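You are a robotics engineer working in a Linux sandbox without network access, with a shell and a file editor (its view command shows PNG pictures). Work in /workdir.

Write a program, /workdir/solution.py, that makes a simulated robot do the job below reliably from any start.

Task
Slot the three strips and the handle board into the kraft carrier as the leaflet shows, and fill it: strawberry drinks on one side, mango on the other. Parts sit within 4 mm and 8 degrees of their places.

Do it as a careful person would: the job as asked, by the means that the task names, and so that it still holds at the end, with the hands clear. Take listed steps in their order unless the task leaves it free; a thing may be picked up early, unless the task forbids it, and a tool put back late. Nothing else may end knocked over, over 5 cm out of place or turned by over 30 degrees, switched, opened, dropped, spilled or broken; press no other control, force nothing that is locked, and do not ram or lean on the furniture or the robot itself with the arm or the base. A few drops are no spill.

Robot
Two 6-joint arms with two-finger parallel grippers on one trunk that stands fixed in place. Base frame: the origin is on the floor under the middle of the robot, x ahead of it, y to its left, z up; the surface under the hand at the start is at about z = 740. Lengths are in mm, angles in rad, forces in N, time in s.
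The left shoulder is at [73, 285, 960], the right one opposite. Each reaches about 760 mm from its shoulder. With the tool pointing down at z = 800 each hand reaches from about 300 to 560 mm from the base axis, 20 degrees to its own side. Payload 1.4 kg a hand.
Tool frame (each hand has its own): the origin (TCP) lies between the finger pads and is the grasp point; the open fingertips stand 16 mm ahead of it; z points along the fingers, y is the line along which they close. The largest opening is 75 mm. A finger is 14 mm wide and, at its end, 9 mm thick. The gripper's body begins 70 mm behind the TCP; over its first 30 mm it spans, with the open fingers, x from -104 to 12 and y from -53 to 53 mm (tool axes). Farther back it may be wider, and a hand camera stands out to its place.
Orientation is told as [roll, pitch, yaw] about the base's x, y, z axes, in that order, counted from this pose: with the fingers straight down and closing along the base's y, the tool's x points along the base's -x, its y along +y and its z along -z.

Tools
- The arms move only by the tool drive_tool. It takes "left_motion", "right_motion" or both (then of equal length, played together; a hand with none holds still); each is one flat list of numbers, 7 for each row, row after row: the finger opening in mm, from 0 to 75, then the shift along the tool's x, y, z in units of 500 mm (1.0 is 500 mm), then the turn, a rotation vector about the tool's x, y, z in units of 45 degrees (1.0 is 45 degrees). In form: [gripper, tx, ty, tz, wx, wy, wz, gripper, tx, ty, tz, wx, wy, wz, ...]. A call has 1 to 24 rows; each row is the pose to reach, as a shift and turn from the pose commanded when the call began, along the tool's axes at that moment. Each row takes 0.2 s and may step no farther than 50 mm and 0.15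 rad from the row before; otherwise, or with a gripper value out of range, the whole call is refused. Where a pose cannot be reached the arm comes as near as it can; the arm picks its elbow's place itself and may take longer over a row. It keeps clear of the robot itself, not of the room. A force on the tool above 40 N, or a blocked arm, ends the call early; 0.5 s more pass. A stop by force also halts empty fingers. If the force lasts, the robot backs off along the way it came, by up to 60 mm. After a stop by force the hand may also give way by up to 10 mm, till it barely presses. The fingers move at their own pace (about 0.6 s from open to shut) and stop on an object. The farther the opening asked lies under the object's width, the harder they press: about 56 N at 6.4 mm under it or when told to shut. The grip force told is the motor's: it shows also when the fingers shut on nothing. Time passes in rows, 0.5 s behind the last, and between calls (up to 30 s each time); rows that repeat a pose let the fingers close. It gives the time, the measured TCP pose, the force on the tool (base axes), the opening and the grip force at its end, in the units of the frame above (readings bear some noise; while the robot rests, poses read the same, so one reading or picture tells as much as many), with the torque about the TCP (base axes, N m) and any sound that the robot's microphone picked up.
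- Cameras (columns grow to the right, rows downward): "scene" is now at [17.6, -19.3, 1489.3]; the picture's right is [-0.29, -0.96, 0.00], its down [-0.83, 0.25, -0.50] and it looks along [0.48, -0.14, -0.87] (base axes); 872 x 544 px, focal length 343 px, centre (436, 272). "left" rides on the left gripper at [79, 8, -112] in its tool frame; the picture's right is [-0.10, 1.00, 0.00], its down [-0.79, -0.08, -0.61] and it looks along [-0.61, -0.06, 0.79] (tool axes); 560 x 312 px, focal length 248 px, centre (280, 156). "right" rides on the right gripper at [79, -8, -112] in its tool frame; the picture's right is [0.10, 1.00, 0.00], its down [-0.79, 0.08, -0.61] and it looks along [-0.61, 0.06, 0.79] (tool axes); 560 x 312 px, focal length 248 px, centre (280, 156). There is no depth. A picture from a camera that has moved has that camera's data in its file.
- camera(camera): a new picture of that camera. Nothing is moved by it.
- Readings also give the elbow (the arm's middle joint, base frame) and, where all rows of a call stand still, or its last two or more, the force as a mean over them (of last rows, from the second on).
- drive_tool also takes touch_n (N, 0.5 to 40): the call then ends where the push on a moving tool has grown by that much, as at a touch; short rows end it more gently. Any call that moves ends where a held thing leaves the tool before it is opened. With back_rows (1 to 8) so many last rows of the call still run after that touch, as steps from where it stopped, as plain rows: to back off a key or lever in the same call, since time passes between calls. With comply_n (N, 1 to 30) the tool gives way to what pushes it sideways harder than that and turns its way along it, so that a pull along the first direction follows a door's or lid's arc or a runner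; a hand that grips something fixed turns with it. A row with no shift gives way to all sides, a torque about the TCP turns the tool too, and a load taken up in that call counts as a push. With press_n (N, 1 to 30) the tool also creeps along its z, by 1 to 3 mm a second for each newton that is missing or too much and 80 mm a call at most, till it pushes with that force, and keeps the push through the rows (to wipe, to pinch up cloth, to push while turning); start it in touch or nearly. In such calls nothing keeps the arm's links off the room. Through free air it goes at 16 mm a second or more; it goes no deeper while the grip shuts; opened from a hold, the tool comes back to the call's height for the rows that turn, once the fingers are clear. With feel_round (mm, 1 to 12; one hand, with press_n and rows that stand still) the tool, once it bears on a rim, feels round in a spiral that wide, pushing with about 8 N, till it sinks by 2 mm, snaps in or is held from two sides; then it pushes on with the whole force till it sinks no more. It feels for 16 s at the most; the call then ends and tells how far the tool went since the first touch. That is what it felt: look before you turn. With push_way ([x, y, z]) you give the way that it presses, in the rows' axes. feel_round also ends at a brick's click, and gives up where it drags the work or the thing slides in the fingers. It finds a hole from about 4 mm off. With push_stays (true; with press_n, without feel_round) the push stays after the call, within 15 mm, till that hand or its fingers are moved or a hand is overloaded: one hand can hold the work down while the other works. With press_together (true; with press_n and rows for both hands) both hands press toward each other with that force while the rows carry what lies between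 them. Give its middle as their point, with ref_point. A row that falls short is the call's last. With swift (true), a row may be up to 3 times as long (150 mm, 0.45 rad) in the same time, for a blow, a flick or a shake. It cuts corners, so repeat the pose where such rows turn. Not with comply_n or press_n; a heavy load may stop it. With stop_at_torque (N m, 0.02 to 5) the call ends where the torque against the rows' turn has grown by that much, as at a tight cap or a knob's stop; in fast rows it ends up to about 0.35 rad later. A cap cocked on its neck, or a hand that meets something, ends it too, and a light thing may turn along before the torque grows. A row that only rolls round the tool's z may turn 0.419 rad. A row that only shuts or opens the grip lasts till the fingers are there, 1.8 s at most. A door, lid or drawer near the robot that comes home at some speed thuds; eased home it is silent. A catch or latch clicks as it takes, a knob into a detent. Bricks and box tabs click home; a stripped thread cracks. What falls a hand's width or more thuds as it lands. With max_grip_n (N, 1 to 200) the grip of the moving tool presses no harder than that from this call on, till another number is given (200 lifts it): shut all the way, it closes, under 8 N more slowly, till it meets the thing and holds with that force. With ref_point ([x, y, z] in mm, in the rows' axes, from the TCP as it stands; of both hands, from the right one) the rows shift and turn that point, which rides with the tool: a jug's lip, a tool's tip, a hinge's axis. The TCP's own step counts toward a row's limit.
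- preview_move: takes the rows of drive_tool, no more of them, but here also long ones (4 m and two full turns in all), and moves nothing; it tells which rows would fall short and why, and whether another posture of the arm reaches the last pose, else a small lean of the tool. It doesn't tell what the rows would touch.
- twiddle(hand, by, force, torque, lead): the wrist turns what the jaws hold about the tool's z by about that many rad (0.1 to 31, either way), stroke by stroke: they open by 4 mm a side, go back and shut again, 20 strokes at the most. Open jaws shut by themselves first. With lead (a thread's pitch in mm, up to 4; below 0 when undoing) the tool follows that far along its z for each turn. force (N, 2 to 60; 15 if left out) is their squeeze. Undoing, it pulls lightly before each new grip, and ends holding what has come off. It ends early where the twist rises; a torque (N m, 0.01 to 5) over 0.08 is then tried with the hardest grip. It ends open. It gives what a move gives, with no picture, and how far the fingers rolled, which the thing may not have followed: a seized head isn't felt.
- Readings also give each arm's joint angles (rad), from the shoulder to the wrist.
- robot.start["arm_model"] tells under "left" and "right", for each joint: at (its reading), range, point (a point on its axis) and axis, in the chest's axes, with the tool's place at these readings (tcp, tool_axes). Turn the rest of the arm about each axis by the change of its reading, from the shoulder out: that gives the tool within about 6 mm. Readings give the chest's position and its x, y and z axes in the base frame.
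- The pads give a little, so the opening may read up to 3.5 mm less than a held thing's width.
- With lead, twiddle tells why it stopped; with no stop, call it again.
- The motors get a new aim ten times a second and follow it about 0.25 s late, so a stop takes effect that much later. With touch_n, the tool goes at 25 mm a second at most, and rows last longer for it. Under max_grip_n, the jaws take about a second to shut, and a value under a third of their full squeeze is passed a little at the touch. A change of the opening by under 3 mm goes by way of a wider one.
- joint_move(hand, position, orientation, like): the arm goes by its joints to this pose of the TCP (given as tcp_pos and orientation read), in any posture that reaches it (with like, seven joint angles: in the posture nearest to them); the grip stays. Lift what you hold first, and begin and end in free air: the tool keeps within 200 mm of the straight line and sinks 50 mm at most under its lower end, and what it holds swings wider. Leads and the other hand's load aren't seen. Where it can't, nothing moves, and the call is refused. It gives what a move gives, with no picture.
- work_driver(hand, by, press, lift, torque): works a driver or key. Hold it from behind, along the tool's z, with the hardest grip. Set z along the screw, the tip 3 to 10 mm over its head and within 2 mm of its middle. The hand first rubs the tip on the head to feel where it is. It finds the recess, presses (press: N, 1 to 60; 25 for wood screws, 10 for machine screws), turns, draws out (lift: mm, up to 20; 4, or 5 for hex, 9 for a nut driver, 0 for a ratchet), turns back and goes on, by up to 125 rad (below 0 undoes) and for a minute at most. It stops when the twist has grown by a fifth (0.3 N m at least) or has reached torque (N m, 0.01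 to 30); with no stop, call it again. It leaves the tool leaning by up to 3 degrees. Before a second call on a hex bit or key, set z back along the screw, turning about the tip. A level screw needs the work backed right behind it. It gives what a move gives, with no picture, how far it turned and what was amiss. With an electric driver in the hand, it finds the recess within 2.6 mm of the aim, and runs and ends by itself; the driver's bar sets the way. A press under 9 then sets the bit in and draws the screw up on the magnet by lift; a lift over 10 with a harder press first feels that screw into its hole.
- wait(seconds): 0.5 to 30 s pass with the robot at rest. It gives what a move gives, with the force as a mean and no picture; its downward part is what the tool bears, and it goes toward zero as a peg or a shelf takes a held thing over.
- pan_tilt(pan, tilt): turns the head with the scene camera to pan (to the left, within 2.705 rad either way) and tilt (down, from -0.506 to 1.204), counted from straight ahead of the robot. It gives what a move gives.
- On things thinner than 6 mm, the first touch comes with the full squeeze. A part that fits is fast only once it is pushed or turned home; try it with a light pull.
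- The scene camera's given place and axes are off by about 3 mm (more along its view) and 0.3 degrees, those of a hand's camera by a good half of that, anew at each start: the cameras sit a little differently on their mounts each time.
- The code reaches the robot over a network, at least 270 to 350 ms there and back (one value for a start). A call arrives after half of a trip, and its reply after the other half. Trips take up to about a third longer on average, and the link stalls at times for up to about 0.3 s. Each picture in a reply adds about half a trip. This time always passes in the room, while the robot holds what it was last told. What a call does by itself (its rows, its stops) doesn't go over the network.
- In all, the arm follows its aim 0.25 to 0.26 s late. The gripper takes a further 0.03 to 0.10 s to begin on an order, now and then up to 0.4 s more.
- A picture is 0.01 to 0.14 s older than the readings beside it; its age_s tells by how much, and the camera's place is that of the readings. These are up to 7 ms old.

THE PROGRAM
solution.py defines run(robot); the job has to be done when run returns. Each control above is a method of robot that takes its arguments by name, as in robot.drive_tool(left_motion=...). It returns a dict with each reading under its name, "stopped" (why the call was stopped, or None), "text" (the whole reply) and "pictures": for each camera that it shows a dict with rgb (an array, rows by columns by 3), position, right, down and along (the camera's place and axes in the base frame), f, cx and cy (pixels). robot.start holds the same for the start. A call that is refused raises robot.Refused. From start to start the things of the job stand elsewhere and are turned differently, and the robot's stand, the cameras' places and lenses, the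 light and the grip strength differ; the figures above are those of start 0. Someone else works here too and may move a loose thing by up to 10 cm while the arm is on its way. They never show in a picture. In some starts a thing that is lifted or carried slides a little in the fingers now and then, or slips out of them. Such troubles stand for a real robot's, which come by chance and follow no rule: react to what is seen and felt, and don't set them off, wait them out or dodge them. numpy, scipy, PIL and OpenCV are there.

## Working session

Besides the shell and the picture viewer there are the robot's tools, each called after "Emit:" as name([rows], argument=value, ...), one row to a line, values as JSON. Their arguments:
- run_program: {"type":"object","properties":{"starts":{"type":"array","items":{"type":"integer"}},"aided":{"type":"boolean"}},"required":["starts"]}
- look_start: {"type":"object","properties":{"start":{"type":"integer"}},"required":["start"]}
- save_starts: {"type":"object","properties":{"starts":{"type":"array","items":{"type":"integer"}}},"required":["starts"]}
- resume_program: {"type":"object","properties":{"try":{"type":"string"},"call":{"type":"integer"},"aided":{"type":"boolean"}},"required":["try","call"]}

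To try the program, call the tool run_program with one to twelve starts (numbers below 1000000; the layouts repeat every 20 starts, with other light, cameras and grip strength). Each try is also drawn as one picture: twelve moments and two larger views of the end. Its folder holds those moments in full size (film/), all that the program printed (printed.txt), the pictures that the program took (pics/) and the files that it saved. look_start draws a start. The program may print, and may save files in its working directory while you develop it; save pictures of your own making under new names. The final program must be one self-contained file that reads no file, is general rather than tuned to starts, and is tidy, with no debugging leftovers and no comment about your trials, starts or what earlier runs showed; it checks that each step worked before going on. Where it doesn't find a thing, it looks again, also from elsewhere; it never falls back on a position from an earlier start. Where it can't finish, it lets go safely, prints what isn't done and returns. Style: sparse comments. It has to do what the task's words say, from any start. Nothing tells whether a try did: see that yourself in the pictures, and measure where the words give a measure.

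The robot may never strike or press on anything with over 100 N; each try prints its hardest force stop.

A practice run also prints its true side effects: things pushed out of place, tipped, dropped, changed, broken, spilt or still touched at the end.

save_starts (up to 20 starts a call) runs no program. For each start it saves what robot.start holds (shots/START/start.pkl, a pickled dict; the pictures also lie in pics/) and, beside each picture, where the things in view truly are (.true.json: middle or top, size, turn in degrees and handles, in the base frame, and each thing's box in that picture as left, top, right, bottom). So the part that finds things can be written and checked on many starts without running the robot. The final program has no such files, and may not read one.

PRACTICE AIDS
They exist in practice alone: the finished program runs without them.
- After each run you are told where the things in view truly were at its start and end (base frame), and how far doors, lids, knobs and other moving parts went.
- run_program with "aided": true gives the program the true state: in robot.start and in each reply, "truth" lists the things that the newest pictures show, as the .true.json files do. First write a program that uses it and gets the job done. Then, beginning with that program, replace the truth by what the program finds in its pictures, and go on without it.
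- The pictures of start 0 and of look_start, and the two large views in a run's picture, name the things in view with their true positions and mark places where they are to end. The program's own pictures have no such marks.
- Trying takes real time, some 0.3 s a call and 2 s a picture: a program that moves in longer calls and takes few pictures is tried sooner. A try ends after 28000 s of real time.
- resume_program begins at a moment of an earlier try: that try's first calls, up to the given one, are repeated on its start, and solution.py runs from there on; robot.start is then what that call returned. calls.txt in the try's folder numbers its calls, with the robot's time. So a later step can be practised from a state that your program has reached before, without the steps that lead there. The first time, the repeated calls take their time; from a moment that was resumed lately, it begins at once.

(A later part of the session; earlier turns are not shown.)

```bash
cd /workdir; cat src/shapes.py src/world.py src/arm.py
```

```text
def slab(a, b, c, at=(0, 0, 0), rounded=0.0):
    """A collision box with full sizes a, b, c, standing on the point at; its upright edges may be rounded."""
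    return np.r_[at[0], at[1], at[2] + c / 2, a / 2 - rounded, b / 2 - rounded, c / 2, rounded]


def gap(shape, T, P):
    """Distances of points from the slabs of a shape at T."""
    d = np.abs(apply(inverse(T), P)[:, None] - shape.slabs[:, :3]) - shape.slabs[:, 3:6]
    sideways = np.linalg.norm(np.maximum(d[..., :2], 0), axis=-1) - shape.slabs[:, 6]
    return np.hypot(np.maximum(sideways, 0), np.maximum(d[..., 2], 0)).min(1)


def beads(line, spacing, radius=0.0):
    line, out = np.array(line, float), []
    for a, b in zip(line, line[1:]):
        out.append(np.linspace(a, b, int(np.linalg.norm(b - a) / spacing) + 1, endpoint=False))
    out = np.vstack(out + [line[-1]])
    return np.c_[out, np.full(len(out), radius)]


class Shape:
    """Solids that hide, edges to be seen, slabs to keep clear of and balls that stand for it when it is carried."""

    def __init__(self, solids, edges, slabs=(), balls=None):
        self.solids, self.lines, self.slabs, self.balls = solids, np.vstack(edges), np.array(slabs), balls
        corners = self.lines.reshape(-1, 3)
        self.middle = (corners.min(0) + corners.max(0)) / 2
        self.radius = np.linalg.norm(corners - self.middle, axis=1).max() + 1
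        if len(slabs):
            reach = self.slabs[:, 3:6] + self.slabs[:, 6:] * (1, 1, 0)
            low, high = (self.slabs[:, :3] - reach).min(0), (self.slabs[:, :3] + reach).max(0)
            self.box = (low + high) / 2, (high - low) / 2

    def edges(self, eye):
        return self.lines

    def hides(self, eye, P):
        return np.any([np.zeros(len(P), bool)] + [s.hides(eye, P) for s in self.solids], 0)


class Bottle(Shape):
    profile = np.array([(0, 17.2), (1.5, 18.5), (4, 19.1), (58, 19.2), (62, 18.6), (66, 17), (70, 14.6), (74, 11.5),
                        (79.3, 11.5), (79.4, 12.4), (84, 12.4)])

    def __init__(self):
        rings = [self.ring(z) for z in (19.6, 55.6, 79.4, 84)]
        self.skin = np.vstack([self.ring(z, 32) for z in self.profile[:8, 0]])
        super().__init__([], [np.stack([r, np.roll(r, 1, 0)], 1) for r in rings],
                         [slab(38, 38, 65, rounded=19), slab(32, 32, 72, rounded=16), slab(25, 25, 84, rounded=12.5)],
                         beads([(0, 0, 15), (0, 0, 65)], 12, 21))
        self.middle, self.radius = Z * 42, 47

    def ring(self, z, n=16):
        a = np.arange(n) * 2 * np.pi / n
        r = np.interp(z, *self.profile.T) * (1 + 3.3 / n ** 2)
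        return np.c_[r * np.cos(a), r * np.sin(a), np.full(n, z)]

    def edges(self, eye):
        ahead = unit(self.middle - eye)
        side = unit(np.cross(ahead, (.1, .2, 1)))
        d = self.skin - eye
        shadow = 1e3 * np.c_[d @ side, d @ np.cross(ahead, side)] / np.maximum(d @ ahead, 1)[:, None]
        rim = self.skin[cv2.convexHull(shadow.astype(np.float32), returnPoints=False)[:, 0]]
        rim = np.stack([rim, np.roll(rim, 1, 0)], 1)
        return np.vstack([self.lines, rim[rim[..., 2].max(1) < self.profile[7, 0]]])

    def hides(self, eye, P):
        d = unit(eye - P)
        nearest = ((self.middle - P) * d).sum(1, keepdims=True)
        t = np.maximum(nearest + np.linspace(-46, 46, 40), 1)
        Q = P[:, None] + t[..., None] * d[:, None]
        return (np.hypot(Q[..., 0], Q[..., 1]) < np.interp(Q[..., 2], *self.profile.T, 0, 0) - .5).any(1)


class Group(Shape):
    def __init__(self, parts):
        super().__init__([], [apply(T, shape.lines) for shape, T in parts], parts[0][0].slabs)
        self.parts = parts

    def edges(self, eye):
        return np.vstack([apply(T, shape.edges(apply(inverse(T), eye))) for shape, T in self.parts])

    def hides(self, eye, P):
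        return hidden(eye, P, self.parts)


def card(half_outline, slabs, holes=()):
    """A piece of card that stands on its lower edge, its length along x."""
    outline = half_outline + [(-x, z) for x, z in half_outline[::-1]]
    solid = Prism([outline, *holes], -CARD / 2, CARD / 2, pose(R=turn(X * np.pi / 2)))
    return Shape([solid], [solid.edges()], slabs, beads([(x, 0, z) for x, z in outline + outline[:1]], 10, 2))


def carrier_shape():
    outer, inner = rectangle(178, 91), rectangle(172.2, 85.3)
    walls = Prism([outer, inner], 0, RIM)
    ribs = Prism([rectangle(3, 5.5, x + a, y) for x in SLOTS_X for a in (-3.25, 3.25) for y in (-40.25, 40.25)], FLOOR, 44)
    edges = [walls.edges([RIM], False), Prism([outer], 0, RIM).edges([0]), Prism([inner], FLOOR, RIM).edges([FLOOR])]
    return Shape([walls, ribs], edges, [slab(178, 91, RIM)])


def block_shape(a, b, c):
    solid = Prism([rectangle(a, b)], 0, c)
    return Shape([solid], [solid.edges()], [slab(a, b, c)])


def leaflet_shape():
    solid = Prism([rectangle(420, 305, 0, 152.5)], -1, 0, pose(R=turn(X * np.pi / 3)))
    steps = [slab(420, 200 - .56 * z, 15, (0, 100 + .28 * z, z)) for z in range(0, 270, 15)]
    return Shape([solid], [solid.edges([0], False)], steps + [slab(1500, 40, 500, (0, 225, 0))])


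def slot(x, depth):
    return [(x - 4.7, 0), (x - 1.65, 4), (x - 1.65, depth), (x + 1.65, depth), (x + 1.65, 4), (x + 4.7, 0)]


CARRIER, RACK, STAND, LEAFLET = carrier_shape(), block_shape(104, 121, 16), block_shape(187, 33, 17), leaflet_shape()
BOTTLE = Bottle()
STRIP = card([(40.7, 0), (42.2, 2), (42.2, 54), (4.7, 54), (1.65, 50), (1.65, 23)], [slab(84, CARD, 54)])
HOLE = [(24.7 + 10 * np.cos(a), 84 + 10 * np.sin(a)) for a in np.linspace(-np.pi / 2, np.pi / 2, 5)]
BOARD = card(slot(0, 24)[3:] + slot(43, 24) + [(83.5, 0), (85, 2), (85, 54), (60, 54), (48, 108)],
             [slab(170, CARD, 54), slab(120, CARD, 72), slab(112, CARD, 90), slab(104, CARD, 108)],
             [HOLE + [(-x, z) for x, z in HOLE[::-1]]])
RACKED = [pose((0, y, FLOOR)) for y in (-45, 0, 45)]

# A finger in the tool frame, y counted outward from its pad: what its camera sees of it, and its sections along z.
FINGER_BACK = np.array([(7.2, 1.7, 14.3), (7.17, 4.69, -1.79), (7.43, 6.64, -13.93), (7.8, 9.87, -22.79),
                        (7.8, 13.66, -31.8), (7.91, 20.72, -48.95)])
FINGER_PAD = np.array([(7.2, 1.7, 14.3), (5.32, 0, 14.69), (-4.65, -.13, 14.34), (-17.36, -.36, -1.69),
                       (-28.84, .4, -14.86), (-42.29, 1.32, -29.87)])
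FINGER_CUTS = np.array([[(x, y, z) for x in (near, far) for y in (inner, outer)] for z, near, far, inner, outer in
                        [(15, 6, -5, 0, 2), (-1, 7, -22, 0, 4.7), (-14, 7.5, -35, 0, 6.7), (-29, 8, -50, 1, 13),
                         (-44, 8, -91, 2, 19), (-62, 8, -91, 3, 23)]], float)
WRIST = np.array([(-44, 0, -125, 42), (25, 0, -115, 25), (55, 0, -125, 25), (91, 0, -128, 30)])


def both_fingers(points, width):
    points = points + Y * width / 2
    return np.concatenate([points, points * (1, -1, 1)])


def finger_shape(width):
    return Shape([], [both_fingers(np.stack([line[:-1], line[1:]], 1), width) for line in (FINGER_BACK, FINGER_PAD)])


def hand_hulls(width):
    fingers = both_fingers(np.concatenate([FINGER_CUTS[:-1], FINGER_CUTS[1:]], 1), width)
    return [*fingers, np.array([(x, y, z) for x in (-104, 12) for y in (-57, 57) for z in (-65, -100)], float)]


def hand_balls(width):
    stout = FINGER_CUTS.copy()
    stout[1:4, 2:, 0] -= 8
    stout[0, 1::2, 1] += 2
    finger = np.vstack([beads(stout[:, k], 6)[:, :3] for k in range(4)])
    fingers = both_fingers(finger, width)
    body = [(x, y, -82, 20) for x in np.linspace(-88, -4, 4) for y in np.linspace(-40, 40, 4)]
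    return np.vstack([np.c_[fingers, np.zeros(len(fingers))], body, WRIST])


def hand_bulk(width):
    body = [(x, y, -78, 36) for x in (-76, -16) for y in (-30, 30)]
    fingers = both_fingers(np.array([(-5, 2, 0), (-18, 8, -32), (-50, 8, -45)]), width)
    return np.vstack([body, np.c_[fingers, [16, 25, 25] * 2], WRIST])


def carried(T, balls):
    """The balls as each of the poses T carries them."""
    P = balls[:, :3] @ T[:, :3, :3].transpose(0, 2, 1) + T[:, None, :3, 3]
    return np.dstack([P, np.broadcast_to(balls[:, 3], P.shape[:2])])


class Belief:
    """A Kalman filter over everything that is uncertain: joints, camera mounts and the poses of things."""

    def __init__(self):
        self.x, self.P, self.bodies = np.zeros(STATES), np.zeros((STATES, STATES)), []
        self.used = 0

    def reserve(self, sigma):
        block = np.arange(self.used, self.used + len(sigma))
        self.used += len(sigma)
        self.P[block, block] = np.square(sigma)
        return block

    def learn(self, J, info, pull, floor=0.0):
        """Takes in a measurement of J @ error, given in information form."""
        S = J @ self.P @ J.T + floor
        K = self.P @ J.T @ np.linalg.inv(np.eye(len(J)) + info @ S)
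        self.x += K @ pull
        self.P -= K @ info @ J @ self.P
        self.P = (self.P + self.P.T) / 2
        for body in self.bodies:
            body.local = body.local @ step(self.x[body.block])
            self.x[body.block] = 0


def sigmas(x, y, z, roll, pitch, yaw):
    """Millimetres and degrees as one vector of mm and rad."""
    return np.r_[x, y, z, np.radians([roll, pitch, yaw])]


def carry(T):
    """Maps a small step of a frame to the step of a frame that rides on it at T."""
    A, Rt = np.zeros((6, 6)), T[:3, :3].T
    A[:3, :3] = A[3:, 3:] = Rt
    A[:3, 3:] = Rt @ np.cross(T[:3, 3], np.eye(3))
    return A


def spread_of(*sizes, about=np.eye(4)):
    """The covariance of a pose that is unsure by so many mm and degrees along and round the axes of about."""
    A = carry(inverse(about)) * sigmas(*sizes)
    return A @ A.T


class Body:
    """An uncertain pose, on its own or riding on a parent (a hand or another body)."""

    def __init__(self, belief, shape=None):
        self.belief, self.shape, self.block = belief, shape, belief.reserve(np.zeros(6))
        self.parent, self.local, self.known = None, np.eye(4), False
        belief.bodies.append(self)

    @property
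    def T(self):
        return self.parent.T @ self.local if self.parent else self.local

    def jacobian(self):
        J = carry(self.local) @ self.parent.jacobian() if self.parent else np.zeros((6, STATES))
        J[:, self.block] += np.eye(6)
        return J

    def against(self, other):
        return self.jacobian() - carry(inverse(other.T) @ self.T) @ other.jacobian()

    def put(self, T, spread, parent=None):
        self.parent, self.local, self.known = parent, T, True
        self.belief.P[self.block] = self.belief.P[:, self.block] = 0
        self.loosen(spread)

    def loosen(self, spread):
        self.belief.P[np.ix_(self.block, self.block)] += spread

    def hand_to(self, parent):
        F = np.eye(STATES)
        F[self.block] = self.against(parent) if parent else self.jacobian()
        self.parent, self.local = parent, inverse(parent.T) @ self.T if parent else self.T
        self.belief.P = F @ self.belief.P @ F.T

    def tie(self, other, T, sigma):
        """Learns that this body is at T on the other one."""
        info = np.diag(1 / np.square(sigma))
        self.belief.learn(self.against(other), info, info @ unstep(inverse(self.T) @ other.T @ T))


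class Arm:
    """One arm: where its hand truly is, and moves that make up for the friction in its joints."""
    OFFSET, PLAY = np.array([22, 18, 18, 32, 30, 50]) * 1e-3, np.array([2, 3, 3, 3, 3, 4]) * 1e-3

    def __init__(self, robot, belief, hand):
        self.robot, self.belief, self.hand = robot, belief, hand
        self.side = 1 if hand == 'left' else -1
        self.chain, self.load, self.grip, self.ahead = Chain(robot.start, hand), None, 75.0, []
        self.rest = hand_pose((235, 410 * self.side, 985), .4 * self.side, .1)
        self.offset = belief.reserve(self.OFFSET)
        self.play, self.lash = belief.reserve(self.PLAY), belief.reserve([.003])[0]
        self.friction = np.ones(6)
        self.read, self.flank, self.cached = np.array(robot.start[hand + '_joint angles'])[self.chain.used], 0.0, None
        self.note(robot.start)
        self.aim = self.read.copy()
        self.mount = inverse(self.chain.forward(self.read)) @ camera_pose(robot.start['pictures'][hand])
        self.camera, self.fingers = Body(belief), Body(belief)
        self.fingers.put(np.eye(4), 0, self)
        self.camera.put(self.mount, spread_of(1.5, 1.5, 1.8, .17, .17, .17), self)

    @property
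    def q(self):
        x = self.belief.x
        return self.read + x[self.offset] + x[self.play] - np.eye(6)[0] * x[self.lash] * self.flank

    def as_read(self, q):
        return np.asarray(q) - self.belief.x[self.offset]

    def frames(self):
        q = self.q
        if self.cached is None or (self.cached[0] != q).any():
            self.cached = q, [part[0] for part in self.chain.frames(q)]
        return self.cached[1]

    @property
    def T(self):
        return self.frames()[0]

    def jacobian(self):
        T, points, axes = self.frames()
        joints = np.vstack([(np.cross(axes, T[:3, 3] - points) @ T[:3, :3]).T, (axes @ T[:3, :3]).T])
        J = np.zeros((6, STATES))
        J[:, self.offset] = J[:, self.play] = joints
        J[:, self.lash] = -joints[:, 0] * self.flank
        return J

    def bulk(self, q):
        """Balls (x, y, z, radius) round the links and the hand, for each posture."""
        T, points, _ = self.chain.frames(q)
        links = [points[:, i] + (points[:, i + 1] - points[:, i]) * t
                 for i, n in enumerate((1, 4, 4, 1, 1)) for t in np.arange(n) / n]
        hand = carried(T, hand_bulk(self.width))
        return np.concatenate([np.dstack([np.stack(links, 1), np.full((len(T), len(links)), 48)]), hand], 1)

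    def unsettle(self, amount):
        """Forgets part of what is known of the joints' play."""
        keep, belief = np.exp(-.5 * amount ** 2), self.belief
        belief.x[self.play] *= keep
        belief.P[self.play] *= keep
        belief.P[:, self.play] *= keep
        belief.P[self.play, self.play] += (1 - keep ** 2) * self.PLAY ** 2

    def doubt(self, share):
        self.belief.P[self.offset, self.offset] += (share * self.OFFSET) ** 2

    def note_pose(self, T):
        read = self.chain.solve(T, self.read)[0][0]
        moved, self.read = read - self.read, read
        self.flank = np.clip(self.flank + moved[0] / .0035, -1, 1)
        self.unsettle(np.linalg.norm(moved) / .5 + min(.2, 40 * np.abs(moved).max()))

    def note(self, reply):
        R = Rotation.from_euler('xyz', reply[self.hand + '_orientation']).as_matrix()
        self.note_pose(pose(reply[self.hand + '_tcp_pos'], R @ DOWN))
        self.width = reply[self.hand + '_gripper_width']

    def solve(self, goals):
        """True joint angles for the poses, and the room that is left to the joints' limits."""
        return self.chain.solve(goals, offset=self.belief.x[self.offset])

    def send(self, aims, **options):
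        """Commands rows of joint angles; returns whether they ran through."""
        for first in range(0, len(aims), 24):
            part, back = aims[first:first + 24], inverse(self.chain.forward(self.aim))
            rows = [[self.grip, *unstep(back @ T) / np.repeat([500, np.pi / 4], 3)] for T in self.chain.frames(part)[0]]
            reply = self.robot.drive_tool(**{self.hand + '_motion': np.ravel(rows).tolist()}, **options)
            self.note(reply)
            self.aim = part[-1].copy()
            if reply['stopped'] or 'out of reach' in reply['text']:
                self.aim = self.read.copy()
                return False
        return True

    def paced(self, aims):
        """The same rows, with more put in wherever a step is too long for one row."""
        aims = np.vstack([self.aim, aims])
        T, out = self.chain.frames(aims)[0], []
        for a, b, A, B in zip(aims, aims[1:], T, T[1:]):
            d = unstep(inverse(A) @ B)
            n = int(max(np.linalg.norm(d[:3]) / 45, np.linalg.norm(d[3:]) / .14)) + 1
            out.append(np.linspace(a, b, n + 1)[1:])
        return np.vstack(out)

    def band(self, q):
        """How far each joint stays behind its aim; the shoulder's friction grows with the arm's reach."""
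        T, points, _ = self.chain.frames(q)
        reach = np.linalg.norm((T[0, :3, 3] - 130 * T[0, :3, 2] - points[0, 1])[:2])
        return self.friction * np.array([4, .039 * max(reach, 170), 7.3, 5, 7.5, 7.5]) * 1e-3

    def follow(self, path, free=True, **options):
        """Runs along true joint angles; each joint's aim leads it by its dead band."""
        start, lash, x = self.read, abs(self.belief.x[self.lash]), self.belief.x
        last, way, aims, band = self.q, np.zeros(6), [], self.band(path[-1])
        rest = start + np.clip(self.aim - start, -band, band)
        for q in path:
            moving = np.abs(q - last) > .0009
            last, way = np.where(moving, q, last), np.where(moving, np.sign(q - last), way)
            aim = last - x[self.offset] - x[self.play] + way * (band + np.eye(6)[0] * lash)
            aims.append(np.where(way == 0, rest, aim))
        if not self.send(self.paced(aims), **options):
            return False
        if free:
            lead = self.aim - self.read
            ran = (np.abs(self.read - start) > .003) & (way != 0)
            miss = np.where(ran, lead - way * band, lead - np.clip(lead, -1.3 * band, 1.3 * band))
            small = np.clip(miss, -.005, .005)
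            self.aim -= miss - .7 * small
            self.friction = np.clip(self.friction + .06 * way * small * ran / band, .7, 1.5)
        return True

    def slide(self, goal, pace=25.0, **options):
        """Moves the hand along a straight line, pace mm to the row."""
        T = self.T
        d = unstep(inverse(T) @ goal)
        rows = int(max(np.linalg.norm(d[:3]) / pace, np.linalg.norm(d[3:]) / .08)) + 1
        t = np.linspace(0, 1, rows + 1 + (rows > 1))[1:]
        poses = np.array([T @ step(d * s) for s in .5 * t + .25 * (1 - np.cos(np.pi * t))])
        return self.follow(self.chain.solve(poses, self.q)[0], **options)

    def miss(self, goal, point=(0, 0, 0), rise=1.0):
        """How far the point of the hand, and things 40 mm round it, are from the goal; height counts rise times."""
        shift = (apply(goal, point) - apply(self.T, point)) * (1, 1, rise)
        return np.hypot(np.linalg.norm(shift), 40 * np.linalg.norm(turn_vector(goal[:3, :3].T @ self.T[:3, :3])))

    def settle(self, goal, within, point=(0, 0, 0), rise=1.0):
        for _ in range(4):
            if self.miss(goal, point, rise) < within or not self.slide(goal):
                break

    def jaws(self, opening, **options):
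        self.grip = float(opening)
        self.send(self.aim[None], **options)

    def holding(self, shape):
        return 17 < self.width < 40 if shape is BOTTLE else .45 < self.width < 5
```

```bash
cd /workdir; cat src/find.py src/table.py
```

```text
def tints(view):
    """Maps of how much each pixel looks like a strawberry's pink, a mango's orange, brown card or wood, the table."""
    r, g, b = np.moveaxis(np.log(cv2.GaussianBlur(view.rgb, (0, 0), .6).astype(np.float32) + 12), 2, 0)
    over = lambda v, low, high: np.clip((v - low) / (high - low), 0, 1)
    return {'strawberry': over(r - g, .4, .65) * over(b - g, -.02, .1),
            'mango': over(r - b, .85, 1.15) * over(g - b, .45, .65),
            'brown': over(r - g, 0, .08) * over(g - b, 0, .1),
            'table': over(g - r, .03, .12) * over(g - b, -.05, .02)}


def grid(low, high, spacing):
    return np.stack(np.meshgrid(*(np.arange(a, b + 1, spacing) for a, b in zip(low, high))), -1).reshape(-1, 2)


def lookup(view, image, P):
    """The image's values where the points show, zero where the robot or the picture's border hides them."""
    U = view.pixels(P)
    I = np.clip(np.rint(U), 0, view.size - 1).astype(int)
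    return image[I[..., 1], I[..., 0]] * view.open_at(U)


def on_table(spots, height=0.0):
    return np.c_[spots, np.full(len(spots), TABLE + height)]


def loose_root(shift=4.0, angle=3.0):
    return np.diag(sigmas(shift, shift, 2, .4, .4, angle))


def sweep(view, shape, spots, yaws, others=(), tries=6):
    """Tries a shape standing at every spot and heading; returns the best fits, the best first."""
    if not len(spots):
        return []
    maps, back, scores = view.slope_maps() * view.free, inverse(view.T), []
    for yaw in yaws:
        T = flat(*spots.mean(0), yaw)
        eye = apply(inverse(T), view.T[:3, 3])
        edges = shape.edges(eye)
        mid, half = pieces(edges, np.linalg.norm(edges[:, 1] - edges[:, 0], axis=1) / shape.radius * 5)
        seen = ~shape.hides(eye, mid)
        mid, half = mid[seen] @ T[:3, :3].T @ back[:3, :3].T, half[seen] @ T[:3, :3].T @ back[:3, :3].T
        C = (apply(back, on_table(spots))[:, None] + mid).astype(np.float32)
        U = C[..., :2] / np.maximum(C[..., 2:], 1)
        t = half[:, :2] - U * half[:, 2:]
        kind = np.rint(np.arctan2(t[..., 0], -t[..., 1]) / np.pi * 12).astype(int) % 12
        I = np.clip(np.rint(U * view.f + view.c), 0, view.size - 1).astype(int)
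        inside = ((I > 0) & (I < view.size - 1)).all(-1)
        scores.append((maps[kind, I[..., 1], I[..., 0]] * inside).mean(1))
    scores, fits = np.array(scores), []
    for _ in range(tries):
        k, i = np.unravel_index(scores.argmax(), scores.shape)
        scores[np.ix_(np.abs(wrap(yaws - yaws[k], np.pi)) < .15, np.linalg.norm(spots - spots[i], axis=1) < shape.radius / 8)] = -1
        T = flat(*spots[i], yaws[k])
        fits.append(refine(view, shape, T, T, loose_root(), others, (4, 3, 2)))
    return sorted(fits, key=lambda fit: -fit.score)


def open_spots(view, low, high, spacing, others):
    """Spots on the table top that no leaflet hides and no other thing stands on."""
    spots = grid(low, high, spacing)
    green = cv2.morphologyEx((tints(view)['table'] > .5).astype(np.uint8), cv2.MORPH_OPEN, np.ones((5, 5)))
    if not green.any():
        return spots[:0]
    top = cv2.fillConvexPoly(np.zeros_like(green), cv2.convexHull(cv2.findNonZero(green)), 1)
    spots = spots[lookup(view, top, on_table(spots)) > 0]
    spots = spots[~hidden(view.T[:3, 3], on_table(spots, 30), [other for other in others if other[0] is LEAFLET])]
    for shape, T in others:
        if len(shape.slabs):
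            spots = spots[gap(shape, T, on_table(spots, 10)) > 10]
    return spots


def find_brown(view, shape, low, high, yaw, others=()):
    """The carrier, the rack or the stand, with what stands in it; yaw is a guess, good to a quarter turn."""
    spots, brown = open_spots(view, low, high, 4.0, others), tints(view)['brown']
    width = np.abs(shape.lines[..., :2]).max((0, 1)).min() * .6
    around = np.c_[grid((-width, -width), (width, width), width), np.full(9, 18)]
    spots = spots[lookup(view, brown, on_table(spots)[:, None] + around).mean(1) > .7]
    fits = sweep(view, shape, spots, yaw + np.radians(np.arange(-90, 90, 3.0)), others)
    return fits[0] if fits else Fit(np.eye(4))


def find_leaflets(view):
    """The job's leaflet, and the next one to its right."""
    yaws, found = np.radians(np.arange(-96, -83, 1.0)), []
    spots = grid((400, -300), (720, 300), 4.0)
    green, along = tints(view)['table'], np.linspace(-200, 200, 15)[:, None] * Y
    for _ in range(2):
        foot = on_table(spots)[:, None] + along
        fits = sweep(view, LEAFLET, spots[lookup(view, green, foot + (22, 0, 25)).mean(1) < .05], yaws, tries=6)
        if not fits or fits[0].share < .4:
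            break
        found.append(fits[0])
        spots = fits[0].T[:2, 3] + grid((-40, -620), (40, -470), 4.0)
    return found


CAP_TOP = np.array([(0, 0, 84), (7, 0, 84), (-7, 0, 84), (0, 7, 84), (0, -7, 84)], float)


def capped(view, colour, T):
    return lookup(view, colour, apply(T, CAP_TOP)).mean() > .6


def find_bottles(view, low, high, others=()):
    """Standing bottles, as (flavour, fit), the surest first."""
    spots, colours, found = open_spots(view, low, high, 2.5, others), tints(view), []
    if not len(spots):
        return []
    base = on_table(spots)
    toward = unit((view.T[:3, 3] - base) * (1, 1, 0))
    for flavour in FLAVOURS:
        cap = lookup(view, colours[flavour], base[:, None] + CAP_TOP).mean(1)
        shoulder = lookup(view, colours[flavour], base + 17.5 * toward + Z * 63)
        label = lookup(view, cv2.blur(colours[flavour], (3, 3)), base + 19 * toward + Z * 46)
        score = cap - .3 * shoulder + .2 * label - (cap < .6)
        for _ in range(24):
            i = score.argmax()
            if score[i] < .5:
                break
            score[np.linalg.norm(spots - spots[i], axis=1) < 12] = -1
            T = flat(*spots[i], 0)
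            fit = refine(view, BOTTLE, T, T, loose_root(3, .01), others, (3, 2))
            if capped(view, colours[flavour], fit.T):
                found.append((flavour, fit))
    apart = []
    for flavour, fit in sorted(found, key=lambda f: -f[1].score):
        if all(np.linalg.norm(fit.T[:2, 3] - other.T[:2, 3]) > 33 for _, other in apart):
            apart.append((flavour, fit))
    return apart


class Station:
    """The robot and the things on its table: looking at them, and moving between them."""
    MARGIN = 18.0
    CLUTTER = TABLE + 105
    TRUNK = Shape([], [np.zeros((1, 2, 3))], [slab(110, 110, 1600, rounded=55), slab(238, 900, 858, (37, 0, 0), 20)])

    def __init__(self, robot):
        self.robot, self.belief, self.things = robot, Belief(), []
        self.arms = [Arm(robot, self.belief, hand) for hand in ('left', 'right')]
        self.head, self.head_given = Body(self.belief), camera_pose(robot.start['pictures']['scene'])
        self.head.put(self.head_given, spread_of(3, 3, 4, .35, .35, .35))
        self.random = np.random.default_rng(0)

    def thing(self, shape):
        self.things.append(Body(self.belief, shape))
        return self.things[-1]

    def other(self, arm):
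        return self.arms[arm is self.arms[0]]

    def standing(self, but=()):
        return [(thing.shape, thing.T) for thing in self.things if thing.known and thing not in but]

    def look(self, arm=None, masked=True):
        name = arm.hand if arm else 'scene'
        pic = self.robot.camera(camera=name)['pictures'][name]
        if arm:
            arm.note_pose(camera_pose(pic) @ inverse(arm.mount))
        else:
            self.head.local = camera_pose(pic) @ inverse(self.head_given) @ self.head.local
            self.head_given = camera_pose(pic)
        view = View(pic, arm.camera if arm else self.head)
        if masked:
            self.mask(view)
        return view

    def mask(self, view):
        view.T = view.camera.T
        for arm in self.arms:
            balls = () if view.camera is arm.camera else np.delete(arm.bulk(arm.q)[0], np.s_[11:-4], 0)
            view.cover([apply(arm.T, hull) for hull in hand_hulls(arm.width)], balls)

    def whole(self, body):
        """The shape of a body together with what stands in it, and these things."""
        inside = [thing for thing in self.things if thing.known and thing.parent is body]
        return Group([(body.shape, np.eye(4))] + [(thing.shape, thing.local) for thing in inside]), [body] + inside

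    def fit(self, view, body, shape, but, extra=0.0):
        """The best fit within what is believed of the body's pose, widened by the covariance extra."""
        view.T, J = view.camera.T, body.against(view.camera)
        root = np.linalg.cholesky(J @ self.belief.P @ J.T + extra + spread_of(.2, .2, .2, .1, .1, .1))
        fit = search(view, shape, body.T, root, self.standing(but))
        if body.shape is CARRIER and shape is not CARRIER and fit.share < .7:
            # Edges of card against card are faint, so the carrier's own outline may speak for the whole.
            own = refine(view, CARRIER, fit.T, fit.T, root / 10, self.standing([body]), (2,))
            if own.count >= 15:
                fit.share = np.clip(own.share, fit.share, fit.share + .13)
        return fit

    def measure(self, view, body, need=.45, jolt=None, shape=None, but=()):
        """Fits the body to the picture and learns from it; returns whether it was there (None if out of sight).

        jolt is the covariance of a sudden shift, which is believed only where the picture speaks clearly for it.
        """
        shape, but = shape or body.shape, [body, *but]
        fit = self.fit(view, body, shape, but)
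        if jolt is not None and fit.share < .8:
            wide = self.fit(view, body, shape, but, jolt)
            if wide.score > fit.score + 2 + .06 * wide.count and wide.share > need + .1:
                body.loosen(jolt)
                fit = wide
        if fit.count < 12:
            return None
        if fit.share < need:
            return False
        middle = pose(shape.middle)
        if fit.rough:
            self.belief.learn(body.against(view.camera), fit.info, fit.pull, spread_of(1, 1, 1, .5, .5, .5, about=middle))
            fit = self.fit(view, body, shape, but)
        if fit.share >= need:
            far = max(1, np.linalg.norm(apply(body.T, shape.middle) - view.T[:3, 3]) / 250)
            floor = spread_of(.15, .15, .2, .15, .15, .1, about=middle) * far ** 2
            self.belief.learn(body.against(view.camera), fit.info, fit.pull, floor)
        view.T = view.camera.T
        return True

    def locate(self, view, but=()):
        """Finds roughly where the camera is, from all that stands on the table taken as one rigid thing."""
        things = [thing for thing in self.things if thing.known and thing.shape is not LEAFLET and thing not in but
                  and thing.parent not in self.arms]
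        anchor = min(things, key=lambda thing: np.linalg.norm(thing.T[:3, 3] - apply(view.T, Z * 200)))
        shape = Group([(thing.shape, inverse(anchor.T) @ thing.T) for thing in things])
        fit = self.fit(view, anchor, shape, things, spread_of(1, 1, 1, .3, .3, .3))
        if fit.share < .42 or fit.count < 80:
            return False
        self.belief.learn(anchor.against(view.camera), fit.info, fit.pull, spread_of(2, 2, 2, .6, .6, .6))
        view.T = view.camera.T
        return True

    def clearance(self, arm, q, width=None, but=()):
        """For each posture, the room to the things, above all clutter, and to the other arm."""
        T, bulk = arm.chain.frames(q)[0], arm.bulk(q)
        balls = hand_balls(arm.grip if width is None else width)
        if arm.load and arm.load not in but:
            balls = np.vstack([balls, carried(arm.load.local[None], arm.load.shape.balls)[0]])
        balls = np.concatenate([carried(T, balls), bulk[:, 7:11]], 1)
        P, r = balls[..., :3].reshape(-1, 3), balls[..., 3].ravel()
        lowest = P[:, 2] - r
        room = lowest - TABLE
        for shape, at in self.standing([*but, arm.load]) + [(self.TRUNK, np.eye(4))]:
            near = np.abs(apply(inverse(at), P) - shape.box[0]) < shape.box[1] + r[:, None] + 30
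            near = near[:, 0] & near[:, 1] & near[:, 2]
            room[near] = np.minimum(room[near], gap(shape, at, P[near]) - r[near])
        apart = lambda a, b: (np.linalg.norm(a[:, :, None, :3] - b[:, None, :, :3], axis=-1)
                              - a[:, :, None, 3] - b[:, None, :, 3]).min((1, 2))
        other = self.other(arm)
        mine, others = arm.bulk(arm.as_read(q)), other.bulk(other.as_read([other.q, *other.ahead])).reshape(1, -1, 4)
        arms = np.minimum(apart(mine[:, 3:], others) - 22, apart(mine[:, 11:], mine[:, :3]) + 15)
        return np.c_[np.minimum(room.reshape(len(T), -1).min(1), 30), lowest.reshape(len(T), -1).min(1) - self.CLUTTER, arms]

    def route(self, arm, goal):
        """Joint angles on a free way to the posture goal, or None."""
        ends = np.array([arm.q, goal])
        poses, at_ends = arm.chain.frames(ends)[0], self.clearance(arm, ends)

        def slack(q):
            away = np.linalg.norm(arm.chain.frames(q)[0][:, None, :3, 3] - poses[:, :3, 3], axis=2)
            need = np.minimum((at_ends - 1.5 + .3 * away[..., None]).min(1), self.MARGIN)
            return (self.clearance(arm, q) - need).min(1)

        def leg(a, b):
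            return np.linspace(a, b, int(np.abs((b - a) * (1.5, 1.5, 1.2, 1, 1, .6)).max() / .045) + 2)[1:]

        if slack(leg(*ends)).min() >= 0:
            return ends
        lifted, room = arm.solve(np.array([raised(T, h) for T in poses for h in (25, 50, 80, 120)]))
        around = ends[0] + self.random.random((240, 1)).round(1) * (ends[1] - ends[0])
        around[:120] = np.repeat(ends, 60, 0)
        around += self.random.normal(size=around.shape) * (.1, .2, .2, .2, .05, .05) * self.random.uniform(.2, 1.5, (240, 1))
        around = np.clip(around, arm.chain.low + .1, arm.chain.high - .1)
        nodes = np.vstack([lifted[room > .02], around[around[:, 2] > .45]])
        nodes = np.vstack([ends, nodes[slack(nodes) > 1]])
        cost = np.linalg.norm((nodes[:, None] - nodes) * (1.5, 1.5, 1.2, .7, .7, .3), axis=2)
        queue, came = [(0, 0, 0, 0)], {}
        for _ in range(500):
            while queue and queue[0][2] in came:
                heapq.heappop(queue)
            if not queue:
                break
            _, spent, i, before = heapq.heappop(queue)
            if i and slack(leg(nodes[before], nodes[i])).min() < 0:
                continue
            came[i] = before
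            if i == 1:
                way = [1]
                while way[0]:
                    way.insert(0, came[way[0]])
                return nodes[way]
            for j in range(len(nodes)):
                heapq.heappush(queue, (spent + cost[i, j] + 1.5 * cost[j, 1], spent + cost[i, j] + .05, j, i))
        return None

    def travel(self, arm, goal):
        q, room = arm.solve(goal)
        if room[0] < 0:
            raise Trouble(f'the {arm.hand} hand cannot reach {goal[:3, 3].round()}')
        if self.clearance(arm, q)[0, 2] < self.MARGIN:
            self.park(self.other(arm))
        way = self.route(arm, q[0])
        if way is None and not self.parked(self.other(arm)) and goal is not arm.rest:
            self.park(self.other(arm))
            way = self.route(arm, q[0])
        if way is None:
            raise Trouble(f'the {arm.hand} arm finds no free way to {goal[:3, 3].round()}')
        rows = []
        for a, b in zip(way, way[1:]):
            t = np.linspace(0, 1, int(np.abs((b - a) * (1.4, 1.4, 1.2, 1, 1, .8)).max() / .085) + 3)[1:, None]
            rows.append(a + (b - a) * (.4 * t + .3 * (1 - np.cos(np.pi * t))))
        if not arm.follow(np.vstack(rows)):
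            self.check_load(arm)
            raise Trouble(f'the {arm.hand} arm was stopped on its way')
        self.check_load(arm)

    def check_load(self, arm):
        if arm.load and not arm.holding(arm.load.shape):
            raise Trouble('a part slipped out of the fingers')

    def parked(self, arm):
        return arm.miss(arm.rest) < 50

    def park(self, arm):
        if not self.parked(arm):
            self.travel(arm, arm.rest)

    def headroom(self, arm, T, low, high):
        """The greatest height between low and high up to which the hand can rise straight from T."""
        heights = np.linspace(low, high, 8)
        reachable = np.cumprod(arm.solve(np.array([raised(T, h) for h in heights]))[1] > .025)
        return heights[max(reachable.sum() - 1, 0)]

    def lookouts(self, arm, points, distances, margin, stay):
        """Random free poses of the hand from which the points lie in its camera's field."""
        n, middle = 1500, points.mean(0)
        draw = lambda low, high: self.random.uniform(low, high, n)
        bearing = np.arctan2(*(middle - arm.chain.points[0])[1::-1])
        poses = np.tile(np.eye(4), (n, 1, 1))
        poses[:, :3, :3] = Rotation.from_euler('ZYX', np.c_[bearing + draw(-1.6, 1.6), draw(-.9, .1), draw(-.35, .35)]).as_matrix() @ DOWN
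        view = View(self.robot.start['pictures'][arm.hand], arm.camera)
        view.cover([apply(arm.T, hull) for hull in hand_hulls(arm.width)], rim=6)
        view.T = arm.camera.local
        aims = view.T[:3, 3] + view.rays(np.c_[draw(90, 470), draw(50, 180)]) * draw(*distances)[:, None]
        poses[:, :3, 3] = middle - (poses[:, :3, :3] @ aims[..., None])[..., 0]
        if stay:
            poses[0] = arm.T
        U = view.pixels((points - poses[:, None, :3, 3]) @ poses[:, :3, :3])
        poses = poses[(view.open_at(U).mean(1) > .7) & ((U > 8) & (U < view.size - 8)).all((1, 2))
                      & (poses[:, 2, 3] > self.CLUTTER + 25)]
        if len(poses):
            q, room = arm.solve(poses)
            poses, q = poses[room > .12], q[room > .12]
        return list(poses[(self.clearance(arm, q) > (margin, 20, self.MARGIN + 4)).all(1)]) if len(poses) else []

    def viewpoint(self, arm, points, worth, distances, margin=25.0, stay=True):
        """A free pose from which the hand's camera sees the points, the best by worth(view)."""
        poses, view = [], View(self.robot.start['pictures'][arm.hand], arm.camera)
        for _ in range(5):
            if len(poses) < 30:
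                poses += self.lookouts(arm, points, distances, margin, stay)
        best = None
        for T in poses[:60]:
            view.T, view.free = T @ arm.camera.local, np.ones_like(view.free)
            other = self.other(arm)
            view.cover([apply(at, hull) for at, width in ((T, arm.width), (other.T, other.width))
                        for hull in hand_hulls(width)], np.delete(other.bulk(other.q)[0], np.s_[11:-4], 0))
            value = worth(view) + .4 * (arm.miss(T) < 1)
            if best is None or value > best[0]:
                best = value, T

    def sharpness(self, view, body):
        """How well a picture from there would fix the body's pose: minus the log of the doubt that would be left."""
        mid, half = view.marks(body.shape, body.T, self.standing([body]), 10.0)
        J = view.jacobian(body.T, mid - 0, view.normals(body.T, mid, half)[2]) @ carry(pose(-body.shape.middle))
        J = J / np.repeat([1, body.shape.radius / 2], 3)
        return -np.log(np.trace(np.linalg.inv(J.T @ J + np.eye(6) / 9)))
```

Emit:
run_program(starts=[8,15,10,12], aided=true)

```text
start 8: the program ran to its end; ended at 752 s after 396 calls; force stops 0; side effects: none; picture: runs/020_start8/film.png
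truly, at the start (base frame, mm): kraft drinks carrier middle [442.0, 13.0, 765.0], turned -104.0 degrees; cross strip middle [370.0, 185.0, 771.0], turned -90.0 degrees; cross strip middle [415.0, 185.0, 771.0], turned -90.0 degrees; cross strip middle [460.0, 185.0, 771.0], turned -90.0 degrees; handle board middle [537.0, 130.0, 798.0], turned -90.0 degrees; strawberry drink middle [356.0, -133.0, 782.0], turned -98.0 degrees; strawberry drink middle [511.0, -127.0, 782.0], turned -108.0 degrees; strawberry drink middle [395.0, -269.0, 782.0], turned -12.0 degrees; strawberry drink middle [434.0, -139.0, 782.0], turned 119.0 degrees; mango drink middle [544.0, -60.0, 782.0], turned 92.0 degrees; mango drink middle [358.0, -193.0, 782.0], turned 28.0 degrees; mango drink middle [422.0, -204.0, 782.0], turned 168.0 degrees; mango drink middle [468.0, -280.0, 782.0], turned 174.0 degrees; tape dispenser middle [424.0, -540.0, 785.0], turned -90.0 degrees; double-sided tape roll middle [395.0, -375.0, 752.0], turned -90.0 degrees; narrow hub middle [515.0, -400.0, 793.0], turned -90.0 degrees
truly, at the end (base frame, mm): kraft drinks carrier middle [438.0, 14.0, 765.0], turned -104.0 degrees; cross strip middle [449.0, 56.0, 771.0], turned -15.0 degrees; cross strip middle [438.0, 15.0, 771.0], turned -15.0 degrees; cross strip middle [427.0, -27.0, 771.0], turned -14.0 degrees; handle board middle [438.0, 15.0, 798.0], turned -105.0 degrees; strawberry drink middle [435.0, 82.0, 786.0], turned -100.0 degrees; strawberry drink middle [412.0, 0.0, 786.0], turned -88.0 degrees; strawberry drink middle [401.0, -44.0, 786.0], turned 12.0 degrees; strawberry drink middle [422.0, 40.0, 786.0], turned 161.0 degrees; mango drink middle [477.0, 73.0, 786.0], turned 91.0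 degrees; mango drink middle [453.0, -12.0, 786.0], turned -7.0 degrees; mango drink middle [444.0, -52.0, 786.0], turned 118.0 degrees; mango drink middle [463.0, 32.0, 786.0], turned -111.0 degrees; double-sided tape roll middle [395.0, -375.0, 752.0], turned -90.0 degrees; tape dispenser middle [424.0, -540.0, 785.0], turned -90.0 degrees; narrow hub middle [515.0, -400.0, 793.0], turned -90.0 degrees
seated 12

start 15: the program ran to its end; ended at 808 s after 402 calls; force stops 0; side effects: none; picture: runs/020_start15/film.png
truly, at the start (base frame, mm): kraft drinks carrier middle [291.0, -92.0, 765.0], turned 126.0 degrees; cross strip middle [270.0, 85.0, 771.0], turned -90.0 degrees; cross strip middle [315.0, 85.0, 771.0], turned -90.0 degrees; cross strip middle [360.0, 85.0, 771.0], turned -90.0 degrees; handle board middle [437.0, 30.0, 798.0], turned -90.0 degrees; strawberry drink middle [401.0, -271.0, 782.0], turned 16.0 degrees; strawberry drink middle [427.0, -400.0, 782.0], turned 50.0 degrees; strawberry drink middle [264.0, -365.0, 782.0], turned 179.0 degrees; strawberry drink middle [330.0, -257.0, 782.0], turned -127.0 degrees; mango drink middle [255.0, -258.0, 782.0], turned -88.0 degrees; mango drink middle [429.0, -120.0, 782.0], turned -16.0 degrees; mango drink middle [330.0, -348.0, 782.0], turned 73.0 degrees; mango drink middle [419.0, -211.0, 782.0], turned -172.0 degrees; double-sided tape roll middle [295.0, -475.0, 752.0], turned -90.0 degrees; narrow hub middle [415.0, -500.0, 793.0], turned -90.0 degrees; leaflet middle [567.0, -88.0, 873.0], turned -90.0 degrees
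truly, at the end (base frame, mm): kraft drinks carrier middle [293.0, -89.0, 765.0], turned 127.0 degrees; cross strip middle [266.0, -55.0, 771.0], turned 37.0 degrees; cross strip middle [293.0, -89.0, 771.0], turned 37.0 degrees; cross strip middle [320.0, -123.0, 771.0], turned -143.0 degrees; handle board middle [293.0, -89.0, 798.0], turned -52.0 degrees; strawberry drink middle [261.0, -84.0, 786.0], turned -39.0 degrees; strawberry drink middle [290.0, -119.0, 786.0], turned 125.0 degrees; strawberry drink middle [236.0, -51.0, 786.0], turned -165.0 degrees; strawberry drink middle [315.0, -153.0, 786.0], turned -60.0 degrees; mango drink middle [324.0, -93.0, 786.0], turned -62.0 degrees; mango drink middle [351.0, -128.0, 786.0], turned -29.0 degrees; mango drink middle [270.0, -24.0, 786.0], turned 147.0 degrees; mango drink middle [298.0, -60.0, 786.0], turned -156.0 degrees; double-sided tape roll middle [295.0, -475.0, 752.0], turned -90.0 degrees; narrow hub middle [415.0, -500.0, 793.0], turned -90.0 degrees; tape dispenser middle [324.0, -640.0, 785.0], turned -90.0 degrees
truly, parts that move: door lever turns from 0 (shut) to 40 (open) degrees: -0 at the start, -0 to -0 on the way, -0 at the end
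Looking again: a part slipped out of the fingers
Looking again: a thing is not where it was
call 295 stopped: None
call 297 stopped: None
Looking again: the fingers missed a part
seated 12

start 10: the program ran to its end; ended at 1219 s after 521 calls; force stops 0; side effects: drinks strawberry4 is still touched; picture: runs/020_start10/film.png
truly, at the start (base frame, mm): kraft drinks carrier middle [314.0, -85.0, 765.0], turned -72.0 degrees; cross strip middle [270.0, 85.0, 771.0], turned -90.0 degrees; cross strip middle [315.0, 85.0, 771.0], turned -90.0 degrees; cross strip middle [360.0, 85.0, 771.0], turned -90.0 degrees; handle board middle [437.0, 30.0, 798.0], turned -90.0 degrees; strawberry drink middle [246.0, -234.0, 782.0], turned 36.0 degrees; strawberry drink middle [342.0, -258.0, 782.0], turned -139.0 degrees; strawberry drink middle [305.0, -354.0, 782.0], turned -122.0 degrees; strawberry drink middle [516.0, -368.0, 782.0], turned 173.0 degrees; mango drink middle [234.0, -347.0, 782.0], turned -122.0 degrees; mango drink middle [430.0, -126.0, 782.0], turned -166.0 degrees; mango drink middle [428.0, -203.0, 782.0], turned -135.0 degrees; mango drink middle [415.0, -323.0, 782.0], turned 7.0 degrees; double-sided tape roll middle [295.0, -475.0, 752.0], turned -90.0 degrees; narrow hub middle [415.0, -500.0, 793.0], turned -90.0 degrees; leaflet middle [571.0, -100.0, 873.0], turned -90.0 degrees
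truly, at the end (base frame, mm): kraft drinks carrier middle [309.0, -83.0, 765.0], turned -73.0 degrees; cross strip middle [297.0, -42.0, 771.0], turned 17.0 degrees; cross strip middle [310.0, -84.0, 771.0], turned 17.0 degrees; cross strip middle [322.0, -125.0, 771.0], turned -163.0 degrees; handle board middle [310.0, -83.0, 798.0], turned -73.0 degrees; strawberry drink middle [268.0, -26.0, 786.0], turned 158.0 degrees; strawberry drink middle [294.0, -110.0, 786.0], turned -110.0 degrees; strawberry drink middle [306.0, -152.0, 786.0], turned -55.0 degrees; strawberry drink middle [281.0, -70.0, 844.0], turned -109.0 degrees; mango drink middle [234.0, -347.0, 782.0], turned -122.0 degrees; mango drink middle [430.0, -126.0, 782.0], turned -166.0 degrees; mango drink middle [428.0, -203.0, 782.0], turned -135.0 degrees; mango drink middle [415.0, -323.0, 782.0], turned 7.0 degrees; leaflet middle [571.0, -100.0, 873.0], turned -90.0 degrees
truly, parts that move: light switch rocker turns from -7 (shut) to 7 (open) degrees: 7 at the start, 7 to 7 on the way, 7 at the end; door lever turns from 0 (shut) to 40 (open) degrees: -0 at the start, -0 to -0 on the way, -0 at the end
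Looking again: the part in the fingers is not as it should be
Looking again: the part in the fingers is not as it should be
Looking again: the part in the fingers is not as it should be
Looking again: the part in the fingers is not as it should be
Looking again: the part in the fingers is not as it should be
Looking again: a thing is not where it was
call 334 stopped: None
call 336 stopped: None
Looking again: the fingers missed a part
call 344 stopped: None
call 346 stopped: None
Looking again: the fingers missed a part
Looking again: a thing is not where it was
Looking again: a thing is not where it was
Looking again: a thing is not where it was
Looking again: a thing is not where it was
Looking again: a thing is not where it was
Looking again: a thing is not where it was
seated 7

start 12: the program ran to its end; ended at 974 s after 466 calls; force stops 0; side effects: none; picture: runs/020_start12/film.png
truly, at the start (base frame, mm): kraft drinks carrier middle [261.0, -89.0, 765.0], turned -90.0 degrees; cross strip middle [270.0, 85.0, 771.0], turned -90.0 degrees; cross strip middle [315.0, 85.0, 771.0], turned -90.0 degrees; cross strip middle [360.0, 85.0, 771.0], turned -90.0 degrees; handle board middle [437.0, 30.0, 798.0], turned -90.0 degrees; strawberry drink middle [255.0, -256.0, 782.0], turned 36.0 degrees; strawberry drink middle [371.0, -151.0, 782.0], turned 165.0 degrees; strawberry drink middle [247.0, -355.0, 782.0], turned -93.0 degrees; strawberry drink middle [434.0, -162.0, 782.0], turned -80.0 degrees; mango drink middle [408.0, -233.0, 782.0], turned -121.0 degrees; mango drink middle [560.0, -304.0, 782.0], turned -102.0 degrees; mango drink middle [322.0, -217.0, 782.0], turned 171.0 degrees; mango drink middle [346.0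, -311.0, 782.0], turned -147.0 degrees; double-sided tape roll middle [295.0, -475.0, 752.0], turned -90.0 degrees; leaflet middle [579.0, -39.0, 873.0], turned -90.0 degrees; narrow hub middle [415.0, -500.0, 793.0], turned -90.0 degrees
truly, at the end (base frame, mm): kraft drinks carrier middle [258.0, -78.0, 765.0], turned -89.0 degrees; cross strip middle [257.0, -34.0, 771.0], turned 0.0 degrees; cross strip middle [258.0, -78.0, 771.0], turned 1.0 degrees; cross strip middle [258.0, -121.0, 771.0], turned 0.0 degrees; handle board middle [257.0, -78.0, 798.0], turned -89.0 degrees; strawberry drink middle [237.0, -99.0, 786.0], turned 178.0 degrees; strawberry drink middle [237.0, -142.0, 786.0], turned -178.0 degrees; strawberry drink middle [236.0, -55.0, 786.0], turned 82.0 degrees; strawberry drink middle [236.0, -12.0, 786.0], turned 28.0 degrees; mango drink middle [278.0, -56.0, 786.0], turned -136.0 degrees; mango drink middle [281.0, -143.0, 786.0], turned 12.0 degrees; mango drink middle [281.0, -99.0, 786.0], turned 151.0 degrees; mango drink middle [278.0, -12.0, 786.0], turned -102.0 degrees; double-sided tape roll middle [295.0, -475.0, 752.0], turned -90.0 degrees; narrow hub middle [415.0, -500.0, 793.0], turned -90.0 degrees; tape dispenser middle [324.0, -640.0, 785.0], turned -90.0 degrees
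truly, parts that move: light switch rocker turns from -7 (shut) to 7 (open) degrees: 7 at the start, 7 to 7 on the way, 7 at the end
Looking again: a thing is not where it was
call 186 stopped: None
Looking again: the right arm was stopped on its way
call 190 stopped: None
Looking again: the right arm was stopped on its way
call 228 stopped: None
call 230 stopped: None
Looking again: the fingers missed a part
call 238 stopped: None
call 240 stopped: None
Looking again: the fingers missed a part
call 258 stopped: None
call 260 stopped: None
Looking again: the fingers missed a part
call 268 stopped: None
call 270 stopped: None
Looking again: the fingers missed a part
call 278 stopped: None
call 280 stopped: None
Looking again: the fingers missed a part
seated 12
```

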